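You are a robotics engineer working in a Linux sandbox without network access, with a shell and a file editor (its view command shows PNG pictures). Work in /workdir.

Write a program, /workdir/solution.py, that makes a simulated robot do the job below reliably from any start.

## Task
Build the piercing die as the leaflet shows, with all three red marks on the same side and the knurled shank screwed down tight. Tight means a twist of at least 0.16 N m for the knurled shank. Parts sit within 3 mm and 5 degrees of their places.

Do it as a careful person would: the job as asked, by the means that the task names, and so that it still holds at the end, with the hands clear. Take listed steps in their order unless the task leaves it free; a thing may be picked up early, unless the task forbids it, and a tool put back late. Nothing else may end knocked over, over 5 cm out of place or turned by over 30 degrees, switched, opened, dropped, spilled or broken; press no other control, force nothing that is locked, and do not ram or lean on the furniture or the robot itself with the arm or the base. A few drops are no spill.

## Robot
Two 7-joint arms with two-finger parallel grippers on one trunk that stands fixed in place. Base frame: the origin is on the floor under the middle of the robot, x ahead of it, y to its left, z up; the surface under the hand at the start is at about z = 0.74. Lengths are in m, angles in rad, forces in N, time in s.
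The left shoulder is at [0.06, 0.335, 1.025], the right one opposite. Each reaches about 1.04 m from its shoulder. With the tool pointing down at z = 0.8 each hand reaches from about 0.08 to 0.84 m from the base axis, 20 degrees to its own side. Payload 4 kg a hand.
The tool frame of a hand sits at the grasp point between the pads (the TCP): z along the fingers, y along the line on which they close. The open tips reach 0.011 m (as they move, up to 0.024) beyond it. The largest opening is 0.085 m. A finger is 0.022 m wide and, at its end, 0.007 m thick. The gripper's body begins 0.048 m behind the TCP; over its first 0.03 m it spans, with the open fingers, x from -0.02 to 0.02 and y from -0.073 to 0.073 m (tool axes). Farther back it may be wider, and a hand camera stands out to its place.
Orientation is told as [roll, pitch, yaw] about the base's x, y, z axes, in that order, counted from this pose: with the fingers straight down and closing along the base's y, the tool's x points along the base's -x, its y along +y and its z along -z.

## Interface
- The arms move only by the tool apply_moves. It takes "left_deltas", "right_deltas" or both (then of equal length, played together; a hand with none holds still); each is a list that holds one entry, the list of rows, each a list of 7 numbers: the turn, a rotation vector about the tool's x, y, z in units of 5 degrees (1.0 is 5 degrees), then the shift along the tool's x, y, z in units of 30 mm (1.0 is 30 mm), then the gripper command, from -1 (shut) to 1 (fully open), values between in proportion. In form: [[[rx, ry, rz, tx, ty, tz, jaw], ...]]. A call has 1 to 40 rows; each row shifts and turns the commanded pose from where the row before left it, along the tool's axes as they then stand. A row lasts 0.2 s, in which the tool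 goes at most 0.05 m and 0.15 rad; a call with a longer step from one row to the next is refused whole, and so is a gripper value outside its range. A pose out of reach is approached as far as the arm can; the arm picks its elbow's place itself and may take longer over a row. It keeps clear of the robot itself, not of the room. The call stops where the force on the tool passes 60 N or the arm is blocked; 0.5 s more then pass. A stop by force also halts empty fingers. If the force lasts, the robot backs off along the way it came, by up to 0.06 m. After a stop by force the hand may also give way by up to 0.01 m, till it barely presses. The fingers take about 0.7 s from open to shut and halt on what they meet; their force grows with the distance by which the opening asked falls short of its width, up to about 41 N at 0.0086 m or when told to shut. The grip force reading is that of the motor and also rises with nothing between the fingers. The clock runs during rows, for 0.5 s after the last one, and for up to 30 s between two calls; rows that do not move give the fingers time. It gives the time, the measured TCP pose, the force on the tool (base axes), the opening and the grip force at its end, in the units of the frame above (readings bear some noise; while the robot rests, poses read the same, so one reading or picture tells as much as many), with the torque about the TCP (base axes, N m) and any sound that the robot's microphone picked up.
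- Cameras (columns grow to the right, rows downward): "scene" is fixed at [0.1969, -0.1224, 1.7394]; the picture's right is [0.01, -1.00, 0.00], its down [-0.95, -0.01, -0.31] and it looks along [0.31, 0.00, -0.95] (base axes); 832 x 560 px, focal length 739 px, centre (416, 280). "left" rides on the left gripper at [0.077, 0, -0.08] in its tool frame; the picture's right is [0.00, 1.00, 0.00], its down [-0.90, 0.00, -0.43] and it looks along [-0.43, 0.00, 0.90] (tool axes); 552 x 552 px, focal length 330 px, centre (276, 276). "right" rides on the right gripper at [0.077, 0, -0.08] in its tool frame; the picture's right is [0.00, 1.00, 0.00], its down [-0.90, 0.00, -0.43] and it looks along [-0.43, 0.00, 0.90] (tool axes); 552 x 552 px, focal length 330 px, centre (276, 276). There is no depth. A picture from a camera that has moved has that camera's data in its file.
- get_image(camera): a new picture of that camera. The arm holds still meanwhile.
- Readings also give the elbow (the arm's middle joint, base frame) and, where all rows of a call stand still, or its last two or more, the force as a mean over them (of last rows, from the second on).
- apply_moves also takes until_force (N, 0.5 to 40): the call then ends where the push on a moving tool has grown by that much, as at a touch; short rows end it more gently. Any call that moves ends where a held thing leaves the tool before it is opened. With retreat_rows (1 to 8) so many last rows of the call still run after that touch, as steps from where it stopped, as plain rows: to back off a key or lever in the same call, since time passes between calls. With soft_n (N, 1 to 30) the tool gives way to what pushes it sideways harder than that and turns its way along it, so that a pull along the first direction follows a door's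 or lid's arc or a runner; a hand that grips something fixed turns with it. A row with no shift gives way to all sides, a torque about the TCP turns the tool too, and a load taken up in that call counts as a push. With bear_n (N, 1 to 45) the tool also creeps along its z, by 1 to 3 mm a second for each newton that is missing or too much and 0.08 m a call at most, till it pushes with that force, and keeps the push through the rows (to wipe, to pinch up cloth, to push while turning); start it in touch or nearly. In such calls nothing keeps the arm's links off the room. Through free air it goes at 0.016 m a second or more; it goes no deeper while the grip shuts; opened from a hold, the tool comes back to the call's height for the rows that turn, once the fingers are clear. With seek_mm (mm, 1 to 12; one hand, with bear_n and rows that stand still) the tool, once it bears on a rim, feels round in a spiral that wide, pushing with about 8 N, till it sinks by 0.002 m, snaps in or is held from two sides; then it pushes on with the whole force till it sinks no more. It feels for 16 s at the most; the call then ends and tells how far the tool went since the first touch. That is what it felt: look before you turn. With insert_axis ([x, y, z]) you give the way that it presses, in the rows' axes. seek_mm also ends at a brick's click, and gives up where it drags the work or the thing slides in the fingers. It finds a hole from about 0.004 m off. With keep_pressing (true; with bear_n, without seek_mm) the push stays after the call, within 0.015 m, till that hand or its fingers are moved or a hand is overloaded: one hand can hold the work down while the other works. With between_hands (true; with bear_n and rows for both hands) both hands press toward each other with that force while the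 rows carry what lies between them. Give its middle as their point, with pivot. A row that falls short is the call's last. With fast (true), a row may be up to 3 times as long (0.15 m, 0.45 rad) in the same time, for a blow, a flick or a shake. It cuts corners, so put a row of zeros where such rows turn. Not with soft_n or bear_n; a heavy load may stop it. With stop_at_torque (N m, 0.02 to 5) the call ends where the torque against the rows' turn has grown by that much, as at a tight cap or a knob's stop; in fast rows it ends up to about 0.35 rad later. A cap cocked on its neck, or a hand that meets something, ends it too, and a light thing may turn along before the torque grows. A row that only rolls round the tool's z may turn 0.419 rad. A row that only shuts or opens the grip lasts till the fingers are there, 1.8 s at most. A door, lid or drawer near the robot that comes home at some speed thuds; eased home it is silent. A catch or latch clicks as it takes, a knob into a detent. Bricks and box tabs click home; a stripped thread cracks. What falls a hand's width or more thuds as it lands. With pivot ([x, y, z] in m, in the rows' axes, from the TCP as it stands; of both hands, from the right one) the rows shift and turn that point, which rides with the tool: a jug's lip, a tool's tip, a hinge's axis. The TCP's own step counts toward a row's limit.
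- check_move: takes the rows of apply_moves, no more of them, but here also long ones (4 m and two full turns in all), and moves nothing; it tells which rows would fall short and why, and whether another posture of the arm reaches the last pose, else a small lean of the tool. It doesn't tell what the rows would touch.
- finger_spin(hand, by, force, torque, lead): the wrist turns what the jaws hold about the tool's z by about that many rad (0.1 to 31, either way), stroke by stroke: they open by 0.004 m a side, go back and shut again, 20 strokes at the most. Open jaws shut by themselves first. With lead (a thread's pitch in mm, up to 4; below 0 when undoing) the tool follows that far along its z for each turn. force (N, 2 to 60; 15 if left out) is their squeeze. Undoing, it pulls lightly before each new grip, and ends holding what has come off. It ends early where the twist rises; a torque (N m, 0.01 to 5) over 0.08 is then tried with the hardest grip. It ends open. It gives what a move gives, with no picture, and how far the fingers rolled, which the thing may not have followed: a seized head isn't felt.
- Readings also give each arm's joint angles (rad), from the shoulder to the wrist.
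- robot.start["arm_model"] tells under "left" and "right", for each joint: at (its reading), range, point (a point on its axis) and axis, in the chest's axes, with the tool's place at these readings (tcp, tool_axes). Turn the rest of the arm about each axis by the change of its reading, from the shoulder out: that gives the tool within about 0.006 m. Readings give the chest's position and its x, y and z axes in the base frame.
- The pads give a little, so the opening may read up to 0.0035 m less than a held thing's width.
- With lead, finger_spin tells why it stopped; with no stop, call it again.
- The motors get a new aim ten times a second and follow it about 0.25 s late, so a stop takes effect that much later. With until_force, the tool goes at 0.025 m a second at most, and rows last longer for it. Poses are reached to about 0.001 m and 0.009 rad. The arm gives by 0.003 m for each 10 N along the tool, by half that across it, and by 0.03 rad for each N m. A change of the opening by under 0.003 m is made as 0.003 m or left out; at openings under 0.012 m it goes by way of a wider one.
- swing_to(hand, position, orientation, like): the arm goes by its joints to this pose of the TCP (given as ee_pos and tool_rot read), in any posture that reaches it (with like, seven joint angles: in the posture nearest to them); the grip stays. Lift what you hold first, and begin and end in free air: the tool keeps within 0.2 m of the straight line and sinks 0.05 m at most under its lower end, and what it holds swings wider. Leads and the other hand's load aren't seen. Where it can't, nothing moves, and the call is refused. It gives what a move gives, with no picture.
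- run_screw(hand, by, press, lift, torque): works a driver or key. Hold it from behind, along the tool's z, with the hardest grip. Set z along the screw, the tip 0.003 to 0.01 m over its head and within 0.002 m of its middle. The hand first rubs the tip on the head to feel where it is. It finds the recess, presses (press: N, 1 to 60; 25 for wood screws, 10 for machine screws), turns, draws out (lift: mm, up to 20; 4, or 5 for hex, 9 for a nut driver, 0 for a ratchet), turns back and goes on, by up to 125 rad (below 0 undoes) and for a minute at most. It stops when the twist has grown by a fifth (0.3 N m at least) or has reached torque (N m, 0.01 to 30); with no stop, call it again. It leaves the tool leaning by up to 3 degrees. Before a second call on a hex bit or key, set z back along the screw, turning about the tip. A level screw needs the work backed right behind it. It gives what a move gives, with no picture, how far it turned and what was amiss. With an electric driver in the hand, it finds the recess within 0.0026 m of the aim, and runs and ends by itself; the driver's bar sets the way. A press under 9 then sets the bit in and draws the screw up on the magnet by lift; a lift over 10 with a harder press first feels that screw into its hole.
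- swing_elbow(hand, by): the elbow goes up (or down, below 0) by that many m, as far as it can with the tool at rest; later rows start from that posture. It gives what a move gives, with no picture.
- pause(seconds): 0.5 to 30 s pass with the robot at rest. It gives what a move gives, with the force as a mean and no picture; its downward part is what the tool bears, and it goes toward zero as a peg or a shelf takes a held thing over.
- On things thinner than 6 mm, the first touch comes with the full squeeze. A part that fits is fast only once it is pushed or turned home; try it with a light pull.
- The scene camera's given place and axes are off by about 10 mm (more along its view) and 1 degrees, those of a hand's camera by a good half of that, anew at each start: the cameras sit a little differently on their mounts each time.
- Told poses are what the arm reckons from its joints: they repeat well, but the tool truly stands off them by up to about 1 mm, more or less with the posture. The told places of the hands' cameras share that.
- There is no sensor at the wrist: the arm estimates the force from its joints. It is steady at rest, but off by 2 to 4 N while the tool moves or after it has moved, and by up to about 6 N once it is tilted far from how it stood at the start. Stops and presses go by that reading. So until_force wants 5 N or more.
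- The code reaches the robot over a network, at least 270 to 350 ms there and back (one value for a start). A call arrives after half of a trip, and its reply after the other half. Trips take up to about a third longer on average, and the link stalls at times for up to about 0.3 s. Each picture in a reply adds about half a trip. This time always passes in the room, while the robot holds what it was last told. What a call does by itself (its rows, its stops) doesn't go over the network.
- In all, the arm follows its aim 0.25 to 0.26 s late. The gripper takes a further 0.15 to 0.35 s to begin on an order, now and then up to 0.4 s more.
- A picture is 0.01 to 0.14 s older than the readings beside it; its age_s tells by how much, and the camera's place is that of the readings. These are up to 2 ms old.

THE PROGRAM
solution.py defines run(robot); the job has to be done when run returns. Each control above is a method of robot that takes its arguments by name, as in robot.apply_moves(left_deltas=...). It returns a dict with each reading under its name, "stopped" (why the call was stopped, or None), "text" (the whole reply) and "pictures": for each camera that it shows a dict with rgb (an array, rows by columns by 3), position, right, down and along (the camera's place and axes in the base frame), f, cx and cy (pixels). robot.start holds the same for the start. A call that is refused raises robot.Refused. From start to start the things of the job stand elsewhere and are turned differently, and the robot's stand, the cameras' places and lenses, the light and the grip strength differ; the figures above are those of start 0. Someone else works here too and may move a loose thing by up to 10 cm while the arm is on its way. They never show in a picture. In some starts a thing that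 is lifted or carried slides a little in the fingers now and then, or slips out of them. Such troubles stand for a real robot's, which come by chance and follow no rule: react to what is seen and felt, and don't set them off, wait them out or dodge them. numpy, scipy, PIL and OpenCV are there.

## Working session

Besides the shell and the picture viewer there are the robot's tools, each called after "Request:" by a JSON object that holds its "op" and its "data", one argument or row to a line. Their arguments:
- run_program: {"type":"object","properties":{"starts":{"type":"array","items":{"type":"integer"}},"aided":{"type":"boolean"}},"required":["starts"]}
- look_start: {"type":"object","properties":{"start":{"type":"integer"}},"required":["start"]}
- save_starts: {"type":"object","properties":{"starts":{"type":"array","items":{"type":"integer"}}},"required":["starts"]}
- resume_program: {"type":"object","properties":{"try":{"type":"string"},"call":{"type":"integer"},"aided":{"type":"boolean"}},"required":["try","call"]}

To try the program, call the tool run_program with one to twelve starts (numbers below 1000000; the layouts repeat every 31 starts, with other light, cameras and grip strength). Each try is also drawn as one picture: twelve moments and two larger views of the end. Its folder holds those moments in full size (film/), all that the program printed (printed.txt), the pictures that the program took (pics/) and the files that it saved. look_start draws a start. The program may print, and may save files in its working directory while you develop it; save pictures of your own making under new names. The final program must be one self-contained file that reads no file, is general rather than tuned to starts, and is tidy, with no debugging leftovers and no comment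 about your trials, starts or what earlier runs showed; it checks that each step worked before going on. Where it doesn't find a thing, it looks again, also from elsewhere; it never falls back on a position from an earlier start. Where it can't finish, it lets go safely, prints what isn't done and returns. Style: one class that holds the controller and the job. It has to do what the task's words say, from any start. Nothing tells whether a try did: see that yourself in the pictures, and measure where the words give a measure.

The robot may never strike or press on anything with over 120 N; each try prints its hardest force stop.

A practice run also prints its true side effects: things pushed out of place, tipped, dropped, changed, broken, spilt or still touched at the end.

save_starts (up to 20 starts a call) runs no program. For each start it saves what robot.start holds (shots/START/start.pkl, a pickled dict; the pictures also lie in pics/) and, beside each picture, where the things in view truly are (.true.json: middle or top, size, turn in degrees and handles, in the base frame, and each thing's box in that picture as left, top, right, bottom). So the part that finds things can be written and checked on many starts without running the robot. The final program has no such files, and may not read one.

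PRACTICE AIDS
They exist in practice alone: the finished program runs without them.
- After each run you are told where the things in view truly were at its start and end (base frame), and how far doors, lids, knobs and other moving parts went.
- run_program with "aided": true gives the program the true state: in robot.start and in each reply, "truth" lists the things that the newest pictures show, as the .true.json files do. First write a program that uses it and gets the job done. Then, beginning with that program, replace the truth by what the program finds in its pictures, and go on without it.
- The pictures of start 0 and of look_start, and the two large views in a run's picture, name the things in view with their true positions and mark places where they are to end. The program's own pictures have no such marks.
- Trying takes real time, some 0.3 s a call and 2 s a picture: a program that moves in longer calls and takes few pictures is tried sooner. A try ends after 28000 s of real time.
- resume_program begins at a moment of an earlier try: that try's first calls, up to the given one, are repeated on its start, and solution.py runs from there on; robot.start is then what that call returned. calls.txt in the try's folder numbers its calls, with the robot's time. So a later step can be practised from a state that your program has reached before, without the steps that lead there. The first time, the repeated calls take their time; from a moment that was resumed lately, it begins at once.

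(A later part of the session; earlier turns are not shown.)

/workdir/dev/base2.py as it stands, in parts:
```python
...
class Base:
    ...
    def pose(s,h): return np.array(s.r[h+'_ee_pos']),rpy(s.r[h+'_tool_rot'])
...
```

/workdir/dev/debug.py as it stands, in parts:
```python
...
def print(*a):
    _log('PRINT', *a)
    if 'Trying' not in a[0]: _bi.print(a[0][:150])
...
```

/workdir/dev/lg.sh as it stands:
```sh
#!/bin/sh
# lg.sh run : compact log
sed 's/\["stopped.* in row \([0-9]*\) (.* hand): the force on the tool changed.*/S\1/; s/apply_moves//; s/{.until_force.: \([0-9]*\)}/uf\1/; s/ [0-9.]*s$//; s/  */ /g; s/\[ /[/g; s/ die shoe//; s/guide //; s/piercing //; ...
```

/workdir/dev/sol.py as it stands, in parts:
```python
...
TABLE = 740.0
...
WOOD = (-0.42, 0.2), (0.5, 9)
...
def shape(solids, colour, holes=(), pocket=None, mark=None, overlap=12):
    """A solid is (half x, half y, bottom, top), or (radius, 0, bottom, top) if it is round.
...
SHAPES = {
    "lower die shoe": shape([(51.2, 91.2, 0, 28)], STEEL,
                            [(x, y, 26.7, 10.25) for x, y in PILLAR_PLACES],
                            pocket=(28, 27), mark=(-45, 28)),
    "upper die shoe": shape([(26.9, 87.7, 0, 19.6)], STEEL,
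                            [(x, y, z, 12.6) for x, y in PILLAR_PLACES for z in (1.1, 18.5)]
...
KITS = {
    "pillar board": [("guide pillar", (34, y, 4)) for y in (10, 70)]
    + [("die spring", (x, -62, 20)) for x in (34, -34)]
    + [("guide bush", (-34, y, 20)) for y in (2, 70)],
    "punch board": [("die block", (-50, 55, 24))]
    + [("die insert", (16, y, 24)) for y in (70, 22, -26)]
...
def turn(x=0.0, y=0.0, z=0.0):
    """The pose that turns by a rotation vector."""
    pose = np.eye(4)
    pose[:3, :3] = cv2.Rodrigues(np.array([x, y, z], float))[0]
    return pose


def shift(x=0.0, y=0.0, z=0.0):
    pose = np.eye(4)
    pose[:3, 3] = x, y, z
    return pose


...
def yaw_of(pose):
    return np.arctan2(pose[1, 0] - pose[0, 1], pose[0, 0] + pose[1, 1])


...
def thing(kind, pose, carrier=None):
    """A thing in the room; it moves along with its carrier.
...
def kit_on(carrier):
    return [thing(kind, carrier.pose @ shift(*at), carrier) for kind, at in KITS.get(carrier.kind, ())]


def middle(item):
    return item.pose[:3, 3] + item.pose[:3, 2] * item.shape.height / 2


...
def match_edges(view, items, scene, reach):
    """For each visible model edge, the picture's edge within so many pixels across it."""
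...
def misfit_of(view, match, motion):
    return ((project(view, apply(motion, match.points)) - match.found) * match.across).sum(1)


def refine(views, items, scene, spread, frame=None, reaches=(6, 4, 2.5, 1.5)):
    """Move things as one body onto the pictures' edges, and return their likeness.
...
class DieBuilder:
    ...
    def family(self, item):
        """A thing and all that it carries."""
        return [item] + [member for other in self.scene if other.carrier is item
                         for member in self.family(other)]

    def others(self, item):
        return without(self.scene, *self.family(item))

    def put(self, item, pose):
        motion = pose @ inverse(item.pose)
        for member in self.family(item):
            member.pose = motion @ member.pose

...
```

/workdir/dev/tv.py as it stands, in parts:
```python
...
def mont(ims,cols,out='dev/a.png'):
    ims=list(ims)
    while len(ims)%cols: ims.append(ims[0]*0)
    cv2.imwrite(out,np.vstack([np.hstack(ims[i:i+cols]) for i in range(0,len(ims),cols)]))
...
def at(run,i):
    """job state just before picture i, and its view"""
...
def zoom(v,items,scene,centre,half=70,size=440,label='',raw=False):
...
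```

```bash
cd /workdir && for s in 13 19; do echo == $s; sed -n '/^DROP/,$p' runs/014_start$s/log.txt | cut -c1-190 | head -34; done
```

```text
== 13
DROP upper die shoe 7 13
PRINT Trying again: the upper die shoe slipped out of the fingers.
   pic 155 right trace 155
   pic 157 right trace 157
  track upper die shoe False [629.  -49.4 835.8] t0.0 y0.3 ERR [-67.   10.6  68.8] t130 y0.0 q [0.07, 0.08] 0.1s
  track upper die shoe False [765.5 -67.7 769.8] t0.0 y-9.4 ERR [69.5 -7.7  2.8] t130 y0.0 q [0.03, 0.06] 0.1s
  spot upper die shoe False [704.8 -60.1 780. ] t0.1 y-5.2 ERR [ 8.8 -0.1 13. ] t130 y0.0 q [0.41] 35.0s
   pic 159 right trace 159
   pic 161 right trace 161
   pic 163 right trace 163
  track upper die shoe False [629.  -49.4 835.8] t0.0 y0.3 ERR [-67.   10.6  68.8] t130 y0.0 q [0.1, 0.11] 0.1s
  track upper die shoe False [765.5 -67.7 769.8] t0.0 y-9.4 ERR [69.5 -7.7  2.8] t130 y0.0 q [0.06, 0.06] 0.1s
  spot upper die shoe True [695.3 -59.8 767. ] t129.8 y0.3 ERR [-0.7  0.2 -0. ] t130 y0.0 q [0.94] 19.6s
  spot shoe rest True [790.  -63.1 744.7] t4.0 y-172.3  q [0.86] 2.0s
  plan upper die shoe None q [] 0.1s
  plan upper die shoe None q [] 0.1s
SHOVE upper die shoe [695.3 -59.8 767. ] t129.8 y0.3
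   check left hand would fall short: row 5, 6, 7 (row 5: the arm would meet the other arm; short by 0.043 m and 0.07 rad; no clear posture reaches the last pose from here; it does with the t
   #167 t535 apply_moves {'until_force': 10} left [0.6573, -0.0953, 0.8094] F [-2.8, 0.7, 0.1] w 0.0 
   #168 t537 apply_moves {'until_force': 15} left [0.6766, -0.0729, 0.8102] F [-3.6, 0.0, 0.7] w 0.0 
   pic 172 left trace 172
   pic 174 left trace 174
  track upper die shoe False [629.  -49.4 835.8] t0.0 y0.3 ERR [-76.    6.6  71.8] t144 y0.0 q [0.09, 0.08] 0.1s
  track upper die shoe False [765.5 -67.7 769.8] t0.0 y-9.4 ERR [ 60.5 -11.7   5.8] t144 y0.0 q [0.03, 0.05] 0.1s
  spot upper die shoe True [703.9 -55.8 763.6] t144.8 y0.5 ERR [-1.1  0.2 -0.4] t144 y0.0 q [0.95] 3.0s
  spot shoe rest True [789.7 -63.  744.5] t4.9 y-171.9  q [0.85] 2.2s
  plan upper die shoe None q [] 0.1s
  plan upper die shoe None q [] 0.2s
SHOVE upper die shoe [703.9 -55.8 763.6] t144.8 y0.5
   check right hand would fall short: row 4, 5, 6 (row 4: the arm would meet the other arm; short by 0.126 m and 0.07 rad; no clear posture reaches the last pose from here; it does with the 
   #178 t578 apply_moves {'until_force': 10} right [0.6718, 0.0373, 0.8036] F [0.4, 0.4, -0.3] w 0.0 
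   #179 t582 apply_moves {'until_force': 15} right [0.6901, -0.0308, 0.8024] F [0.0, 0.6, -0.3] w 0.0 
   pic 184 right trace 184
   pic 186 right trace 186
== 19
DROP upper die shoe 8 10
PRINT Trying again: the upper die shoe slipped out of the fingers.
   pic 152 left trace 152
   pic 154 left trace 154
  track upper die shoe False [529.5 100.4 835.8] t0.0 y0.3 ERR [-78.5  -8.6  72.8] t33 y0.0 q [0.11, 0.13] 0.1s
  track upper die shoe False [649.7 124.2 769.8] t0.0 y7.4 ERR [41.7 15.2  6.8] t33 y0.0 q [0.04, 0.05] 0.1s
  spot upper die shoe True [608.1 109.7 762.9] t32.2 y0.2 ERR [ 0.1  0.7 -0.1] t33 y0.0 q [0.91] 3.2s
  spot shoe rest True [677.2 123.4 744.4] t4.3 y4.3  q [0.88] 3.8s
  plan upper die shoe None q [] 0.7s
  plan upper die shoe None q [] 0.8s
SHOVE upper die shoe [608.1 109.7 762.9] t32.2 y0.2
PRINT Trying again: the fingers have no room at the upper die shoe.
   pic 156 left trace 156
   pic 158 left trace 158
  track upper die shoe False [529.5 100.4 835.8] t0.0 y0.3 ERR [-78.5  -8.6  72.8] t33 y0.0 q [0.09, 0.1] 0.1s
  track upper die shoe False [649.7 124.2 769.8] t0.0 y7.4 ERR [41.7 15.2  6.8] t33 y0.0 q [0.02, 0.03] 0.1s
  spot upper die shoe True [607.9 109.3 762.6] t31.4 y0.2 ERR [-0.1  0.3 -0.4] t33 y0.0 q [0.94] 2.7s
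  spot shoe rest True [677.7 123.4 743. ] t0.0 y4.3  q [0.74] 4.3s
  plan upper die shoe None q [] 0.7s
  plan upper die shoe None q [] 0.8s
SHOVE upper die shoe [607.9 109.3 762.6] t31.4 y0.2
   #161 t414 apply_moves {'until_force': 10} left [0.5898, 0.2127, 0.798] F [0.7, 0.8, 1.0] w 0.0 
   #162 t418 apply_moves {'until_force': 15} left [0.5971, 0.1676, 0.7987] F [-0.1, -0.1, -0.4] w 0.0 
   pic 166 left trace 166
   pic 168 left trace 168
  track upper die shoe False [529.5 100.4 835.8] t0.0 y0.3 ERR [-79.5  -2.6  85.8] t0 y0.0 q [0.08, 0.08] 0.1s
  track upper die shoe False [649.7 124.2 769.8] t0.0 y7.4 ERR [40.7 21.2 19.8] t0 y0.0 q [0.04, 0.04] 0.1s
  spot upper die shoe True [609.3 103.2 749.8] t0.0 y0.2 ERR [ 0.3  0.2 -0.2] t0 y0.0 q [0.99] 1.6s
  spot shoe rest True [677.3 123.4 743. ] t0.0 y-175.6  q [0.75] 4.3s
  plan upper die shoe None q [] 0.8s
  plan upper die shoe None q [] 0.7s
SHOVE upper die shoe [609.3 103.2 749.8] t0.0 y0.2
PRINT Trying again: the fingers have no room at the upper die shoe.
   pic 170 left trace 170
```

```bash
cd /workdir && cat dev/raw.py; python dev/raw.py 014_13 155 161 184 014_19 152 166 168; sed -n '/^DROP/,$p' runs/014_start21/log.txt | grep -n 'shoe rest' | cut -c1-170; tail -22 runs/014_start21/log.txt | cut -c1-170
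```

```text
from tv import *
# raw.py run idx... (negative idx = from end)
run=sys.argv[1].replace('_','_start'); ims=[]; P=pics(run)
for a in sys.argv[2:]:
    if '_' in a: run=a.replace('_','_start'); P=pics(run); continue
    i=P[int(a)] if int(a)<0 else min(P,key=lambda k:abs(k-int(a))); j,v=at(run,i); im=cv2.resize(v.rgb[...,::-1].copy(),(420,420),interpolation=cv2.INTER_AREA)
    cv2.putText(im,f'{run} {i}',(4,14),0,.45,(0,255,255),1); ims.append(im)
mont(ims,min(4,len(ims)))
8:  spot shoe rest True [743.   63.4 742.2] t2.2 y-6.4 ERR [ 2.   0.4 -7.8] t0 y-7.0 q [0.83] 3.5s
254:  spot shoe rest False [743.   63.4 742.2] t2.2 y-6.4 ERR [ 2.   0.4 -7.8] t0 y-7.0 q [0.68] 4.0s
258:  spot shoe rest False [742.2  62.9 743. ] t0.0 y173.4 ERR [ 1.2 -0.1 -7. ] t0 y-7.0 q [0.68] 4.0s
264:  spot shoe rest False [613.4 -35.4 743. ] t0.0 y87.2  q [0.45] 4.2s
269:  spot shoe rest False [587.2 -50.  743. ] t0.0 y-89.9  q [0.4] 4.1s
272:  spot shoe rest False [650.8 -95.1 743. ] t0.0 y-179.7  q [0.45] 3.3s
281:  spot shoe rest True [ 704.5 -343.2  743. ] t0.0 y168.9  q [0.77] 1.9s
282:  plan shoe rest None q [] 0.1s
285:  spot shoe rest False [ 704.5 -343.2  743. ] t0.0 y168.9  q [0.55] 2.8s
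289:  spot shoe rest False [ 719.6 -263.9  742.7] t0.1 y169.2  q [0.59] 2.1s
294:  spot shoe rest False [ 663.1 -372.7  743. ] t0.0 y78.9  q [0.25] 2.1s
298:  spot shoe rest False [650.8 -93.8 743. ] t0.0 y0.3  q [0.43] 3.2s
301:  spot shoe rest False [588.7 -63.8 743. ] t0.0 y-88.6  q [0.36] 3.3s
305:  spot shoe rest False [ 700.3 -364.1  743. ] t0.0 y168.9  q [0.7] 2.1s
311:  spot shoe rest False [613.3 -30.  743. ] t0.0 y-89.5  q [0.44] 4.5s
314:  spot shoe rest False [741.6  63.4 744.4] t3.5 y173.5 ERR [ 0.6  0.4 -5.6] t0 y-7.0 q [0.66] 4.3s
323:  spot shoe rest False [ 694.7 -229.7  742.6] t0.8 y78.9  q [0.56] 2.6s
327:  spot shoe rest False [ 608.8 -359.8  743. ] t0.0 y78.9  q [0.61] 1.2s
335:  spot shoe rest False [745.   57.9 719.9] t1.2 y-6.0 ERR [  4.   -5.1 -30.1] t0 y-7.0 q [0.67] 3.3s
341:  spot shoe rest True [ 662.4 -371.9  743. ] t0.0 y-101.1  q [0.68] 1.0s
342:  plan shoe rest None q [] 0.1s
345:  spot shoe rest False [ 662.4 -371.9  743. ] t0.0 y-101.1  q [0.65] 2.8s
349:  spot shoe rest False [ 720.3 -261.1  743. ] t0.0 y169.0  q [0.59] 2.5s
353:  spot shoe rest False [ 614.8 -363.7  743. ] t0.0 y-101.1  q [0.61] 1.1s
358:  spot shoe rest False [650.8 -93.9 743. ] t0.0 y0.3  q [0.52] 3.2s
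361:  spot shoe rest False [588.6 -63.7 743. ] t0.0 y-88.8  q [0.39] 3.2s
365:  spot shoe rest True [ 704.6 -343.2  743. ] t0.0 y169.2  q [0.78] 2.0s
366:  plan shoe rest None q [] 0.1s
369:  spot shoe rest False [ 704.6 -343.2  743. ] t0.0 y169.2  q [0.38] 2.6s
373:  spot shoe rest True [ 688.7 -228.2  743. ] t0.0 y78.9  q [0.8] 2.1s
374:  plan shoe rest None q [] 0.1s
377:  spot shoe rest False [ 688.7 -228.2  743. ] t0.0 y78.9  q [0.54] 3.6s
382:  spot shoe rest False [ 713.7 -233.2  743. ] t0.0 y-100.9  q [0.54] 2.2s
387:  spot shoe rest False [650.5 -93.8 743. ] t0.0 y0.3  q [0.43] 3.6s
390:  spot shoe rest False [588.5 -63.8 743. ] t0.0 y-88.8  q [0.26] 3.4s
394:  spot shoe rest False [613.8 -29.5 743. ] t0.0 y-87.4  q [0.37] 4.4s
397:  spot shoe rest False [741.1  63.5 744.3] t2.7 y173.7 ERR [ 0.1  0.5 -5.7] t0 y-7.0 q [0.66] 4.5s
401:  spot shoe rest True [ 704.7 -343.4  743. ] t0.0 y169.2  q [0.78] 2.0s
402:  plan shoe rest None q [] 0.1s
403:PRINT Giving up: the shoe rest could not be put back. Not fitted: die block, die insert, guide pillar, die spring, upper die shoe, guide bush, piercing punch, knurled
   pic 617 right trace 617
   pic 619 right trace 619
   pic 621 right trace 621
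   pic 623 right trace 623
  spot shoe rest False [650.5 -93.8 743. ] t0.0 y0.3  q [0.43] 3.6s
   pic 625 right trace 625
   pic 627 right trace 627
  spot shoe rest False [588.5 -63.8 743. ] t0.0 y-88.8  q [0.26] 3.4s
   pic 629 right trace 629
   pic 631 right trace 631
   pic 633 right trace 633
  spot shoe rest False [613.8 -29.5 743. ] t0.0 y-87.4  q [0.37] 4.4s
   pic 635 right trace 635
   pic 637 right trace 637
  spot shoe rest False [741.1  63.5 744.3] t2.7 y173.7 ERR [ 0.1  0.5 -5.7] t0 y-7.0 q [0.66] 4.5s
   pic 639 right trace 639
   pic 641 right trace 641
   pic 643 right trace 643
  spot shoe rest True [ 704.7 -343.4  743. ] t0.0 y169.2  q [0.78] 2.0s
  plan shoe rest None q [] 0.1s
PRINT Giving up: the shoe rest could not be put back. Not fitted: die block, die insert, guide pillar, die spring, upper die shoe, guide bush, piercing punch, knurled sha
END t 2035.8 cpu 377
```

View /workdir/dev/a.png

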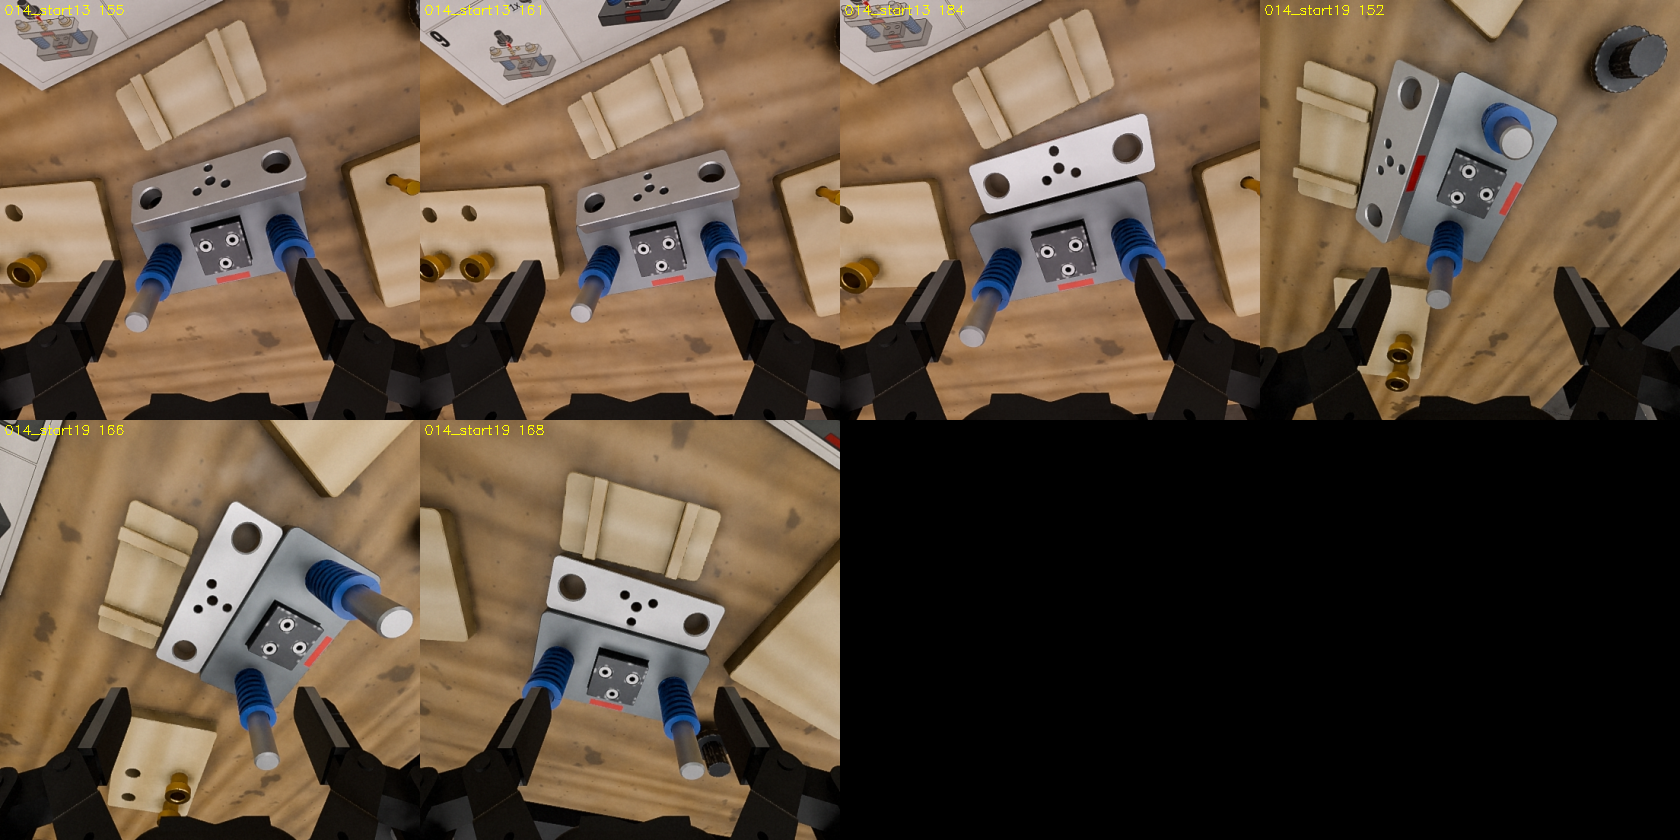

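```bash
cd /workdir && cat > dev/t16.py <<'E'
from tv import *
ims=[]
for run,I in (('014_start19',(166,168)),('014_start13',(184,186))):
    jv=[at(run,i) for i in I]; j=jv[0][0]; V=[x[1] for x in jv]; r=j.rest
    j.put(r,shift(*r.pose[:2,3],TABLE)@turn(z=yaw_of(r.pose))); F=j.family(r)
    print(refine(V,F,j.scene,(5,5,0,0,0,.1)))
    for v in V: ims.append(zoom(v,F,j.scene,middle(r),125,420))
run='014_start16'; L=open(f'runs/{run}/log.txt').read().split('DROP')[-1].split('\n'); print('\n'.join(l[:130] for l in L if 'spot' in l or 'plan' in l)[:1500])
I=[int(l.split()[-1]) for l in L if ' pic ' in l]; print(I)
for i in I[:2]+I[2:40:6][:6]:
    j,v=at(run,i); ims.append(zoom(v,[],j.scene,np.array([613,25,745.]),70,420,str(i)))
mont(ims,4)
E
python dev/t16.py; grep -h -B0 "until_force': 30" runs/009_*/log.txt runs/01[034]_*/log.txt | cut -c1-150
```

```text
0.6987176646281403
0.6341875486255969
  spot piercing punch False [526.   28.4 780. ] t0.3 y-178.8 ERR [-13.   -6.6 -50. ] t0 y34.0 q [0.58] 14.5s
  spot piercing punch False [523.8  75.9 787.1] t85.8 y87.6 ERR [-15.2  11.9 -42.9] t0 y20.0 q [0.52] 11.7s
  spot piercing punch False [479.  110.5 745.1] t85.8 y-92.9 ERR [-60.   46.5 -84.9] t0 y20.0 q [0.48] 9.2s
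  spot piercing punch False [476.2  84.8 745.1] t85.8 y87.6 ERR [-62.8  20.8 -84.9] t0 y20.0 q [0.33] 8.6s
  spot piercing punch False [481.1  45.  745.1] t85.8 y85.7 ERR [-57.9  10.  -84.9] t0 y34.0 q [0.49] 10.6s
  spot piercing punch False [611.9 399.7 745.1] t85.8 y109.2 ERR [ 72.9 335.7 -84.9] t0 y20.0 q [0.51] 6.0s
  spot piercing punch False [ 473.5 -561.7  761.1] t131.2 y-162.2 ERR [-139.5 -586.7   16.1] t86 y111.0 q [0] 2.5s
  spot piercing punch False [479.7  95.4 745.1] t85.8 y-87.9 ERR [-59.3  31.4 -84.9] t0 y20.0 q [0.42] 10.5s
  spot piercing punch False [479.9  54.9 745.1] t85.8 y-87.5 ERR [-59.1  -9.1 -84.9] t0 y20.0 q [0.48] 10.1s
  spot piercing punch False [672.3 121.1 751.1] t85.8 y-6.3 ERR [59.3 96.1  6.1] t86 y111.0 q [0.43] 7.4s
  spot piercing punch False [651.4  42.5 751.1] t85.8 y176.0 ERR [38.4 17.5  6.1] t86 y111.0 q [0.64] 8.6s
  spot piercing punch False [624.8 362.1 745.1] t85.8 y111.9 ERR [ 85.8 298.1 -84.9] t0 y20.0 q [0.53] 5.6s
  spot piercing punch False [479.7  95.4 745.1] t85.8 y-87.9 ERR [-59.3  31.4 -84.9] t0 y20.0 q [0.45] 6.6s
  spot piercing punch False [479.9  54.9 745.1] t85.8 y-87.5 ERR [-59.1  -9.1 -84.9] t0 y2
[291, 294, 296, 299, 302, 304, 307, 309, 311, 313, 319, 322, 325, 327, 336, 338, 341, 343, 350, 352, 354, 356, 359, 361, 363, 365, 367, 370, 372, 374, 377, 379, 385, 387, 389, 391, 393, 395, 398, 400, 403, 405, 407, 409, 412, 414, 420, 422, 424, 427]
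   #49 t178 apply_moves {'until_force': 30} right [0.6595, 0.0113, 0.7911] F [10.5, -8.2, -1.4] w 0.0541 
--
   #50 t187 apply_moves {'until_force': 30} right [0.6769, -0.0516, 0.7958] F [12.5, 7.0, -3.3] w 0.054 
--
   #337 t940 apply_moves {'until_force': 30} left [0.72, 0.06, 0.7746] F [-3.7, 3.4, 1.4] w 0.0 
```

View /workdir/dev/a.png

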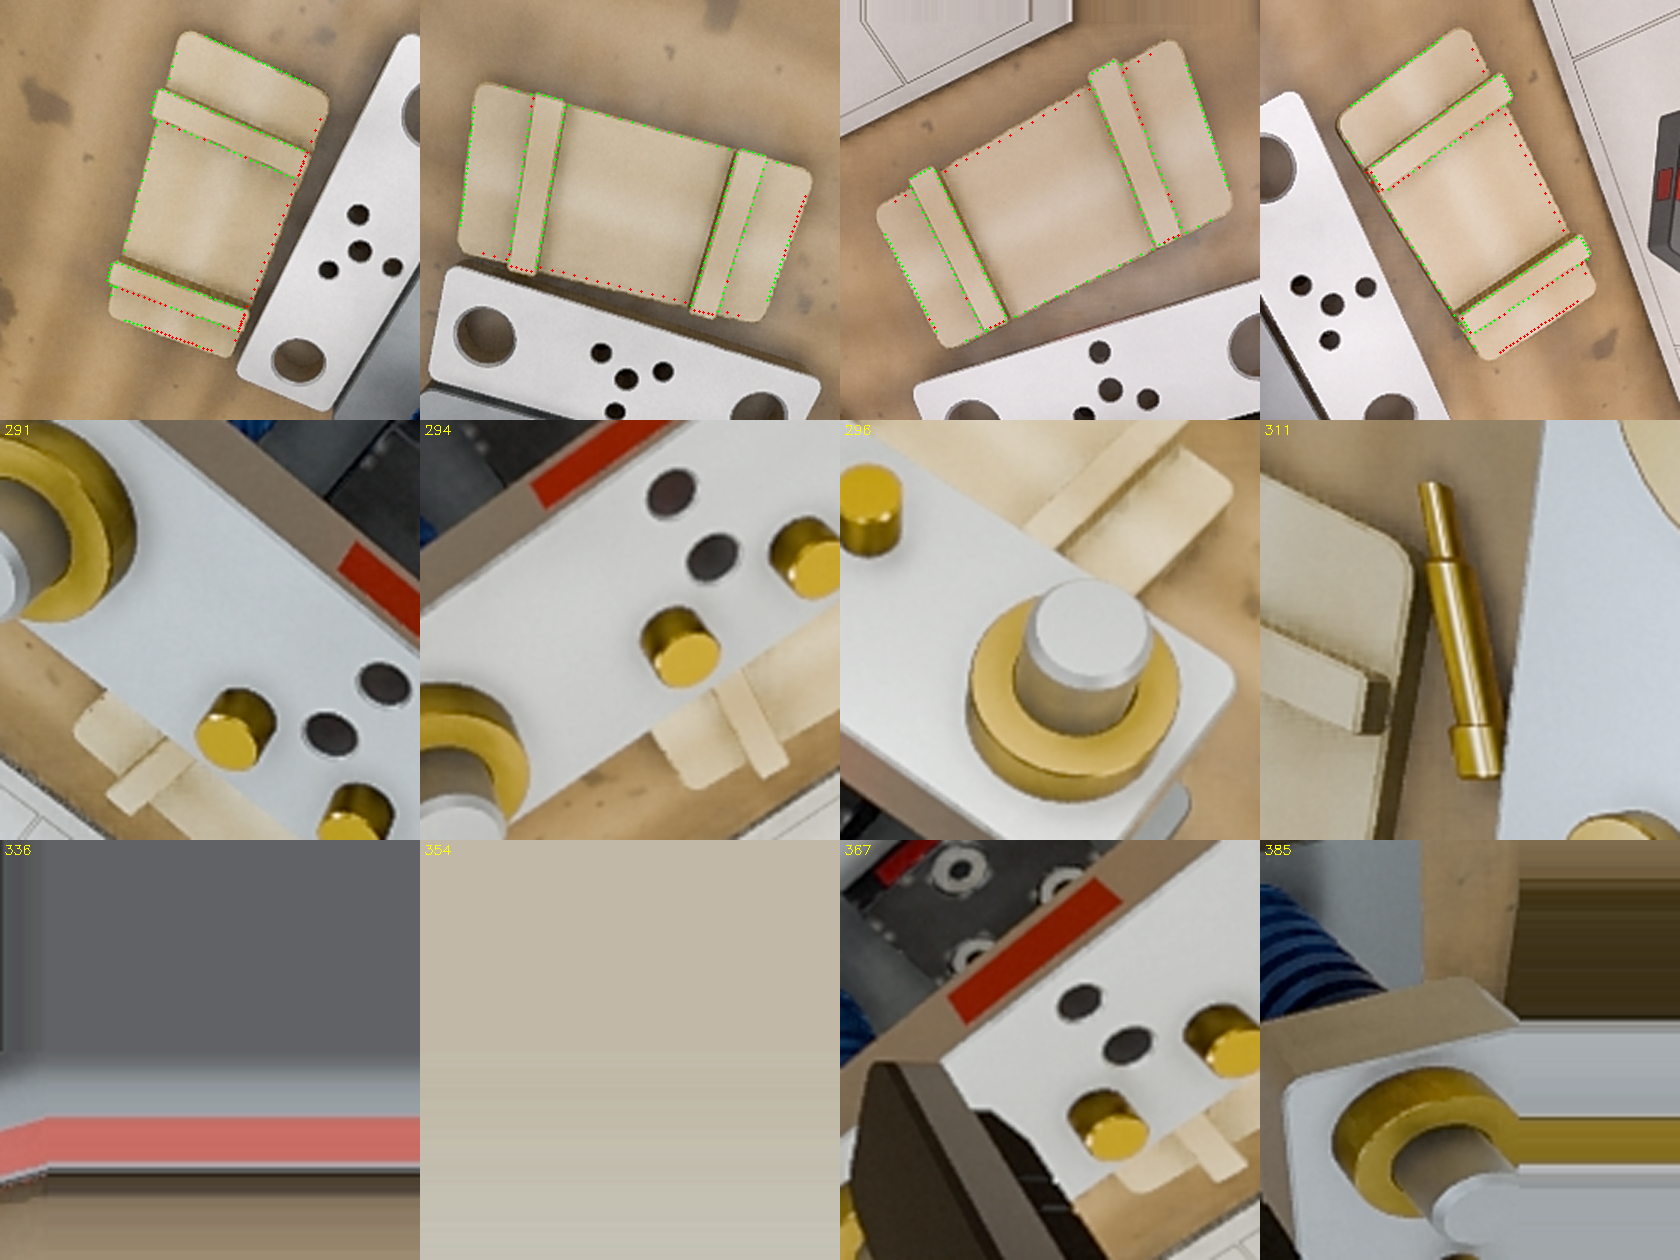

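```bash
cd /workdir && cat > dev/t16.py <<'E'
from tv import *
import sol
D=[]
for run,I in (('014_start19',(166,168)),('014_start13',(184,186)),('014_start16',(311,313))):
    jv=[at(run,i) for i in I]; D.append((jv[0][0],[x[1] for x in jv]))
def score(a,b,h,ra,rb,ry,H):
    SHAPES['shoe rest']=shape([(a,b,0,h)],WOOD); SHAPES['rest rail']=shape([(ra,rb,0,H-h)],WOOD); KITS['shoe rest']=[('rest rail',(0,y,h)) for y in (-ry,ry)]
    q=[];e=[]
    for j,V in D:
        r=thing('shoe rest',shift(*j.rest.pose[:2,3],TABLE)@turn(z=yaw_of(j.rest.pose))); F=[r]+kit_on(r); S=j.others(j.rest)+F
        q.append(refine(V,F,S,(5,5,0,0,0,.1)))
        for v in V:
            m=match_edges(v,F,S,3)
            if m: w=m.strength*m.lengths; e.append(np.minimum(abs(misfit_of(v,m,np.eye(4))),2)@w/w.sum())
    return np.mean(e),np.round(q,2)
p=np.array([32,70,10,32,6,40,20.]); best=score(*p); print(best)
for st in (1,.5,.25):
  for k in list(range(7))*2:
    for s in (-st,st):
        q=p.copy(); q[k]+=s; r=score(*q)
        if r[0]<best[0]: p,best=q,r
print(p,best)
E
python dev/t16.py; python dev/t8.py 014_16:311:punch2:220; sh dev/lg.sh 014_start20 | sed -n '/SHOVE bush/,/DROP shank/p' | grep -E 'SHOVE|DROP|uf(15|30)|PRINT|plan|spot' | cut -c1-150
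```

```text
(np.float64(0.8051442915620031), array([0.88, 0.95, 0.  ]))
[32.75 70.    8.5  32.75  5.25 40.   19.5 ] (np.float64(0.3586389648839736), array([0.96, 0.95, 0.  ]))
014_16:311:punch2:220 36 ['0.80 [0.8 2.  0.1] t86/86', '0.70 [ 3.1  2.1 -4.4] t89/86', '0.68 [0.8 2.  0.1] t86/86'] 9s
250  SHOVE bush [573.4 -17.7 780. ] t0.2 y140.5
251  PRINT Trying again: the fingers have no room at the bush.
257   spot bush True [560.5 7.2 861.5] t0.4 y-1.8 ERR [-0.5 0.2 1.5] t0 y-67.0 q [0.83]
258   plan == bush t632 right cost 0.19 grip 0.10 w35/55 | lean 0 roll -0.1 str 628 bend 1.2 | lean 0 roll 0.1 str 608 bend 1.1 q []
271   plan == punch t670 right cost 0.17 grip 0.10 w12/32 | lean 0 roll 0.1 str 656 bend 1.2 | lean 0 roll -0.0 str 638 bend 1.2 q []
275  DROP punch 10 16
276  PRINT Trying again: the punch slipped out of the fingers.
283   spot punch True [707.2 -63.2 745.1] t85.8 y143.2 ERR [0.2 -0.2 0.1] t86 y209.0 q [0.79]
284   spot shoe rest False [694.3 60.2 743. ] t0.0 y5.3 q [0.65]
285   plan punch None q []
286   plan punch None q []
287   plan == punch t698 right cost 1.14 grip 0.20 w12/32 | lean 6 roll -1.1 str 679 bend 1.1 | lean 6 roll -1.1 str 679 bend 1.1 q []
288   plan == punch t698 right cost 1.14 grip 0.20 w12/32 | lean 6 roll -1.1 str 679 bend 1.1 | lean 6 roll -0.9 str 475 bend 0.6 q []
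300   spot punch True [400.8 37. 745.1] t85.8 y-177.7 ERR [0.8 0. 0.1] t86 y188.0 q [0.77]
303   plan == punch t755 left cost 5.56 grip 0.92 w12/32 | lean 56 roll 1.4 str 325 bend 1.0 | lean 30 roll -2.0 str 521 bend 0.7 q []
315   plan == punch t804 right cost 0.28 grip 0.10 w12/32 | lean 0 roll -0.1 str 650 bend 1.1 | lean 0 roll -0.5 str 639 bend 1.2 q []
319  DROP punch 4 15
320  PRINT Trying again: the punch slipped out of the fingers.
327   spot punch True [639.2 -62.8 745.1] t85.8 y-83.9 ERR [0.2 0.2 0.1] t86 y-73.0 q [0.77]
328   spot shoe rest False [694.3 60.2 743. ] t0.0 y5.3 q [0.7]
329   plan punch None q []
330   plan punch None q []
331   plan punch None q []
332  SHOVE punch [639.2 -62.8 745.1] t85.8 y-83.9
334   #326 t880 uf15 right [0.6517, -0.0136, 0.7702] F [0.6, -2.0, -0.7] w 0.0 
341   spot punch True [638.2 19.3 745.1] t85.8 y-84.2 ERR [0.2 0.3 0.1] t86 y-65.0 q [0.73]
342   spot shoe rest False [694.3 60.2 743. ] t0.0 y5.3 q [0.67]
343   plan punch None q []
344   plan punch None q []
345   plan punch None q []
346  SHOVE punch [638.2 19.3 745.1] t85.8 y-84.2
348   #337 t940 uf30 left [0.72, 0.06, 0.7746] F [-3.7, 3.4, 1.4] w 0.0 
355   spot punch False [638.2 19.3 745.1] t85.8 y-84.2 ERR [0.2 0.3 0.1] t86 y-65.0 q [0.62]
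363   spot punch False [638.9 20. 745.1] t85.8 y-84.9 ERR [0.9 1. 0.1] t86 y-65.0 q [0.65]
374   spot punch False [723. 103.3 752.4] t90.0 y2.5 ERR [85. 84.3 7.4] t86 y-65.0 q [0.38]
388   spot punch False [504.2 332. 745.1] t85.8 y146.6 ERR [-1.338e+02 3.130e+02 1.000e-01] t86 y-65.0 q [0.42]
397   spot punch False [590.9 63.7 897.6] t2.1 y0.0 ERR [28.9 62.7 67.6] t0 y69.0 q [0.67]
404   spot punch False [823.3 99.9 745.1] t85.8 y103.0 ERR [1.853e+02 8.090e+01 1.000e-01] t86 y-65.0 q [0.45]
413   spot punch False [529.6 5.3 745.1] t85.8 y87.7 ERR [-32.4 4.3 -84.9] t0 y69.0 q [0.46]
420   spot punch False [529.4 47.2 745.1] t85.8 y-86.4 ERR [-32.6 46.2 -84.9] t0 y69.0 q [0.46]
428   spot punch False [901.5 -191.9 745.1] t85.8 y100.5 ERR [205.5 61.1 -24.9] t0 y7.0 q [0.49]
440   spot punch False [527.3 316.2 745.1] t85.8 y-37.2 ERR [-1.107e+02 2.972e+02 1.000e-01] t86 y-65.0 q [0.43]
448   spot punch False [901.5 -191.9 745.1] t85.8 y100.5 ERR [205.5 61.1 -24.9] t0 y7.0 q [0.53]
455   spot punch False [504.2 332. 745.1] t85.8 y146.6 ERR [-1.338e+02 3.130e+02 1.000e-01] t86 y-65.0 q [0.38]
462   spot punch True [638.5 19.9 744.3] t91.4 y-78.2 ERR [0.5 0.9 -0.7] t86 y-65.0 q [0.56]
463   spot shoe rest False [719.3 60.2 743. ] t0.0 y5.3 q [0.65]
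468 @460  spot shoe rest True [719.8 60.7 744.5] t2.9 y6.6 ERR [0.8 0.7 -5.5] t0 y6.0 q [0.74]
469   spot shoe rest True [719.7 60.7 744.6] t2.9 y6.5 ERR [0.7 0.7 -5.4] t0 y6.0 q [0.75]
470   plan punch None q []
471   plan punch None q []
472   plan punch None q []
473  SHOVE punch [638.5 19.9 744.3] t91.4 y-78.2
476   #465 t1588 uf15 right [0.6538, -0.047, 0.7711] F [0.6, 1.3, 4.6] w 0.0 
483   spot punch True [650.2 -62.1 745.1] t85.8 y-80.8 ERR [0.2 -0.1 0.1] t86 y-78.0 q [0.74]
484   spot shoe rest True [719.9 60.1 744. ] t4.7 y6.4 q [0.71]
485   plan punch None q []
486   plan punch None q []
487   plan punch None q []
488  SHOVE punch [650.2 -62.1 745.1] t85.8 y-80.8
490   #476 t1635 uf15 right [0.6583, -0.0554, 0.7695] F [-0.9, -1.9, -1.2] w 0.0 
497   spot punch True [662.9 -20. 745.1] t85.8 y-76.6 ERR [0.9 0. 0.1] t86 y-72.0 q [0.75]
498   spot shoe rest False [719.9 60.1 744. ] t4.7 y6.4 q [0.68]
499   plan == punch t1649 right cost 6.28 grip 1.58 w12/22 | lean 46 roll 1.7 str 667 bend 1.3 | lean 40 roll -1.3 str 663 bend 1.4 q []
511   plan == punch t1705 right cost 0.26 grip 0.10 w12/32 | lean 0 roll -0.0 str 648 bend 1.1 | lean 0 roll 1.5 str 637 bend 1.2 q []
515  DROP punch 9 24
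516  PRINT Trying again: the punch slipped out of the fingers.
523   spot punch True [660.5 -64.8 745.1] t85.8 y-97.3 ERR [0.5 0.2 0.1] t86 y82.0 q [0.8]
524   spot shoe rest True [718.2 55.9 746.3] t1.1 y-173.7 q [0.74]
525   plan == punch t1734 right cost 6.82 grip 1.62 w12/22 | lean 36 roll -1.8 str 576 bend 0.8 | lean 50 roll 1.1 str 466 bend 0.8 q []
538   plan == shank t1781 right cost 0.00 grip 0.00 w27/47 | lean 0 roll -0.1 str 515 bend 0.8 | lean 0 roll -0.1 str 646 bend 1.3 q []
542  DROP shank 8 9
```

```bash
cd /workdir && sh dev/lg.sh 014_start20 | sed -n '238,256p' | cut -c1-150; sh dev/lg.sh 014_start15 | sed -n '/DROP upper/,/DROP bush/p' | cut -c1-150
```

```text
318   #313 t820 uf10 right [0.69, -0.2051, 0.8085] F [1.6, -1.1, 1.8] w 0.0327 
319  DROP punch 4 15
320  PRINT Trying again: the punch slipped out of the fingers.
323 @322  track punch False [589.5 14.7 830. ] t0.0 y-0.2 ERR [26.5 15.7 -0. ] t0 y70.0 q [0.0, 0.0]
324   track punch False [589.4 -14.7 830. ] t0.0 y-0.2 ERR [26.4 -13.7 0. ] t0 y70.0 q [0.13, 0.02]
325   track punch False [684.3 -157.9 770. ] t0.0 y7.0 ERR [-11.7 95.1 -0. ] t0 y7.0 q [0.04, 0.01]
326   track punch False [689.8 -205.1 770. ] t0.0 y7.0 ERR [-6.2 47.9 0. ] t0 y7.0 q [0.05, 0.04]
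327   spot punch True [639.2 -62.8 745.1] t85.8 y-83.9 ERR [0.2 0.2 0.1] t86 y-73.0 q [0.77]
328   spot shoe rest False [694.3 60.2 743. ] t0.0 y5.3 q [0.7]
329   plan punch None q []
330   plan punch None q []
331   plan punch None q []
332  SHOVE punch [639.2 -62.8 745.1] t85.8 y-83.9
333   #325 t874 uf10 right [0.6439, -0.1029, 0.7696] F [0.8, -1.3, 1.1] w 0.0 
334   #326 t880 uf15 right [0.6517, -0.0136, 0.7702] F [0.6, -2.0, -0.7] w 0.0 
337 @333  track punch False [589.5 14.7 830. ] t0.0 y-0.2 ERR [27.5 13.7 -0. ] t0 y69.0 q [0.13, 0.13]
338   track punch False [589.4 -14.7 830. ] t0.0 y-0.2 ERR [27.4 -15.7 0. ] t0 y69.0 q [0.13, 0.09]
339   track punch False [684.3 -157.9 770. ] t0.0 y7.0 ERR [-11.7 95.1 -0. ] t0 y7.0 q [0.06, 0.07]
340   track punch False [689.8 -205.1 770. ] t0.0 y7.0 ERR [-6.2 47.9 0. ] t0 y7.0 q [0.0, 0.0]
145  DROP upper 5 19
146  PRINT Trying again: the upper slipped out of the fingers.
149 @156  track upper False [6.300e+02 -4.000e-01 8.358e+02] t0.0 y0.3 ERR [-117. 65.6 65.8] t0 y-7.0 q [0.05, 0.08]
150   track upper True [747.3 -66.2 769.8] t0.0 y-7.2 ERR [0.3 -0.2 -0.2] t0 y-7.0 q [0.96]
151   spot shoe rest False [745.1 -67.8 743. ] t0.0 y-8.1 ERR [-0.9 0.2 -7. ] t0 y-9.0 q [0.58]
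152   plan == upper t407 right cost 1.56 grip 0.00 w54/74 | lean 15 roll 1.2 str 704 bend 1.2 | lean 15 roll 1.2 str 635 bend 1.1 q []
154 @159  track lower True [6.307e+02 -4.000e-01 7.540e+02] t0.0 y0.2 ERR [0.7 -0.4 0. ] t0 y0.0 q [0.93]
156 @161  track upper True [747.2 -66.6 769.8] t0.0 y-7.2 ERR [0.2 -0.6 -0.2] t0 y-7.0 q [1.0]
157   #162 t424 uf10 right [0.7469, -0.0694, 0.7792] F [-1.6, 0.4, 0.9] w 0.0745 
159 @166  measure_held None foot moved [0. 0. -0.] turned [-0. -0. 0.] ERR [-0.2 -0.1 -0.3] t0 y0.0 q [0.98]
160   #167 t436 uf8 right [0.6313, -0.0027, 0.845] F [-0.8, 3.0, 0.7] w 0.0539 
162 @170  track lower True [6.305e+02 -4.000e-01 7.540e+02] t0.0 y0.2 ERR [0.5 -0.4 0. ] t0 y0.0 q [0.96]
163   standing_proud upper -0.5 off [0.4 -0.3 -0.5] [-0. 0. -0.1] ERR [-0.1 -0.7 -0.7] t0 y0.0 q [0.98]
164   plan == bush t441 left cost 0.27 grip 0.10 w35/55 | lean 0 roll 0.1 str 439 bend 0.6 | lean 0 roll -0.1 str 650 bend 1.2 q []
166 @175  track bush False [479.4 235.9 774. ] t0.0 y21.1 ERR [24.4 -64.1 -0. ] t0 y21.0 q [0.03, 0.05]
167  PRINT Trying again: the bush is not where it was.
170 @179  spot pillar board True [512.2 246.5 749.8] t0.0 y21.2 ERR [0.2 -0.5 -0.2] t0 y21.0 q [0.78]
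171   track bush False [479.8 236.1 774. ] t0.0 y21.2 ERR [24.8 -63.9 -0. ] t0 y21.0 q [0.05, 0.05]
172   track bush False [479.8 236.1 774. ] t0.0 y21.2 ERR [24.8 -63.9 -0. ] t0 y21.0 q [0.05, 0.08]
175 @183  track bush False [479.8 236.1 774. ] t0.0 y21.2 ERR [24.8 -63.9 -0. ] t0 y21.0 q [0.0, 0.01]
176   track bush False [630. 65.8 842. ] t0.0 y0.2 ERR [92. -129.2 68. ] t0 y22.0 q [0.0, 0.0]
177   track bush False [630.9 -66.3 842. ] t0.0 y0.2 ERR [92.9 -261.3 68. ] t0 y22.0 q [0.0, 0.0]
178   spot bush True [538.4 195.5 774. ] t0.0 y-0.0 ERR [0.4 0.5 -0. ] t0 y22.0 q [1.0]
179   plan == bush t473 left cost 0.17 grip 0.10 w35/55 | lean 0 roll 0.0 str 506 bend 0.8 | lean 0 roll -0.1 str 650 bend 1.2 q []
181 @187  track bush True [537.4 195.5 774. ] t0.0 y-0.0 ERR [-0.6 0.5 -0. ] t0 y22.0 q [1.0]
182   #188 t482 uf10 left [0.5378, 0.1953, 0.7998] F [-0.2, -0.5, 1.2] w 0.0553 
183  DROP bush 5 12
```

```bash
cd /workdir && sh dev/lg.sh 014_start20 | awk '$1>=236 && $1<=257' | cut -c1-150
```

```text
237 @233  track bush True [483.1 311.5 774. ] t0.0 y-35.6 ERR [0.1 0.5 -0. ] t0 y-36.0 q [1.0]
238   #234 t567 uf10 left [0.4828, 0.311, 0.8005] F [-3.6, 1.4, 1.8] w 0.0547 
239  DROP bush 16 22
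240  PRINT Trying again: the bush slipped out of the fingers.
243 @242  spot shank True [477.1 -44.7 768.8] t0.0 y-1.1 ERR [1.1 0.3 -0.2] t0 y5.0 q [0.92]
244   track bush False [569.6 -17.1 780. ] t0.2 y140.5 ERR [8.6 -24.1 -80. ] t0 y-67.0 q [0.17, 0.25]
245   track bush True [573.4 -17.7 780. ] t0.2 y140.5 ERR [12.4 -24.7 -80. ] t0 y-67.0 q [0.54, 1.0]
246   plan bush None q []
247   plan bush None q []
248   plan bush None q []
249   plan bush None q []
250  SHOVE bush [573.4 -17.7 780. ] t0.2 y140.5
251  PRINT Trying again: the fingers have no room at the bush.
254 @247  track bush False [582. -66.8 842. ] t0.0 y0.2 ERR [21. -73.8 -18. ] t0 y-67.0 q [0.13, 0.14]
255   track bush False [443.2 256. 774. ] t0.0 y-35.6 ERR [-137.8 191. -68. ] t0 y-9.0 q [0.0, 0.0]
256   track bush False [483.1 311.5 774. ] t0.0 y-35.6 ERR [-97.9 246.5 -68. ] t0 y-9.0 q [0.0, 0.0]
257   spot bush True [560.5 7.2 861.5] t0.4 y-1.8 ERR [-0.5 0.2 1.5] t0 y-67.0 q [0.83]
```

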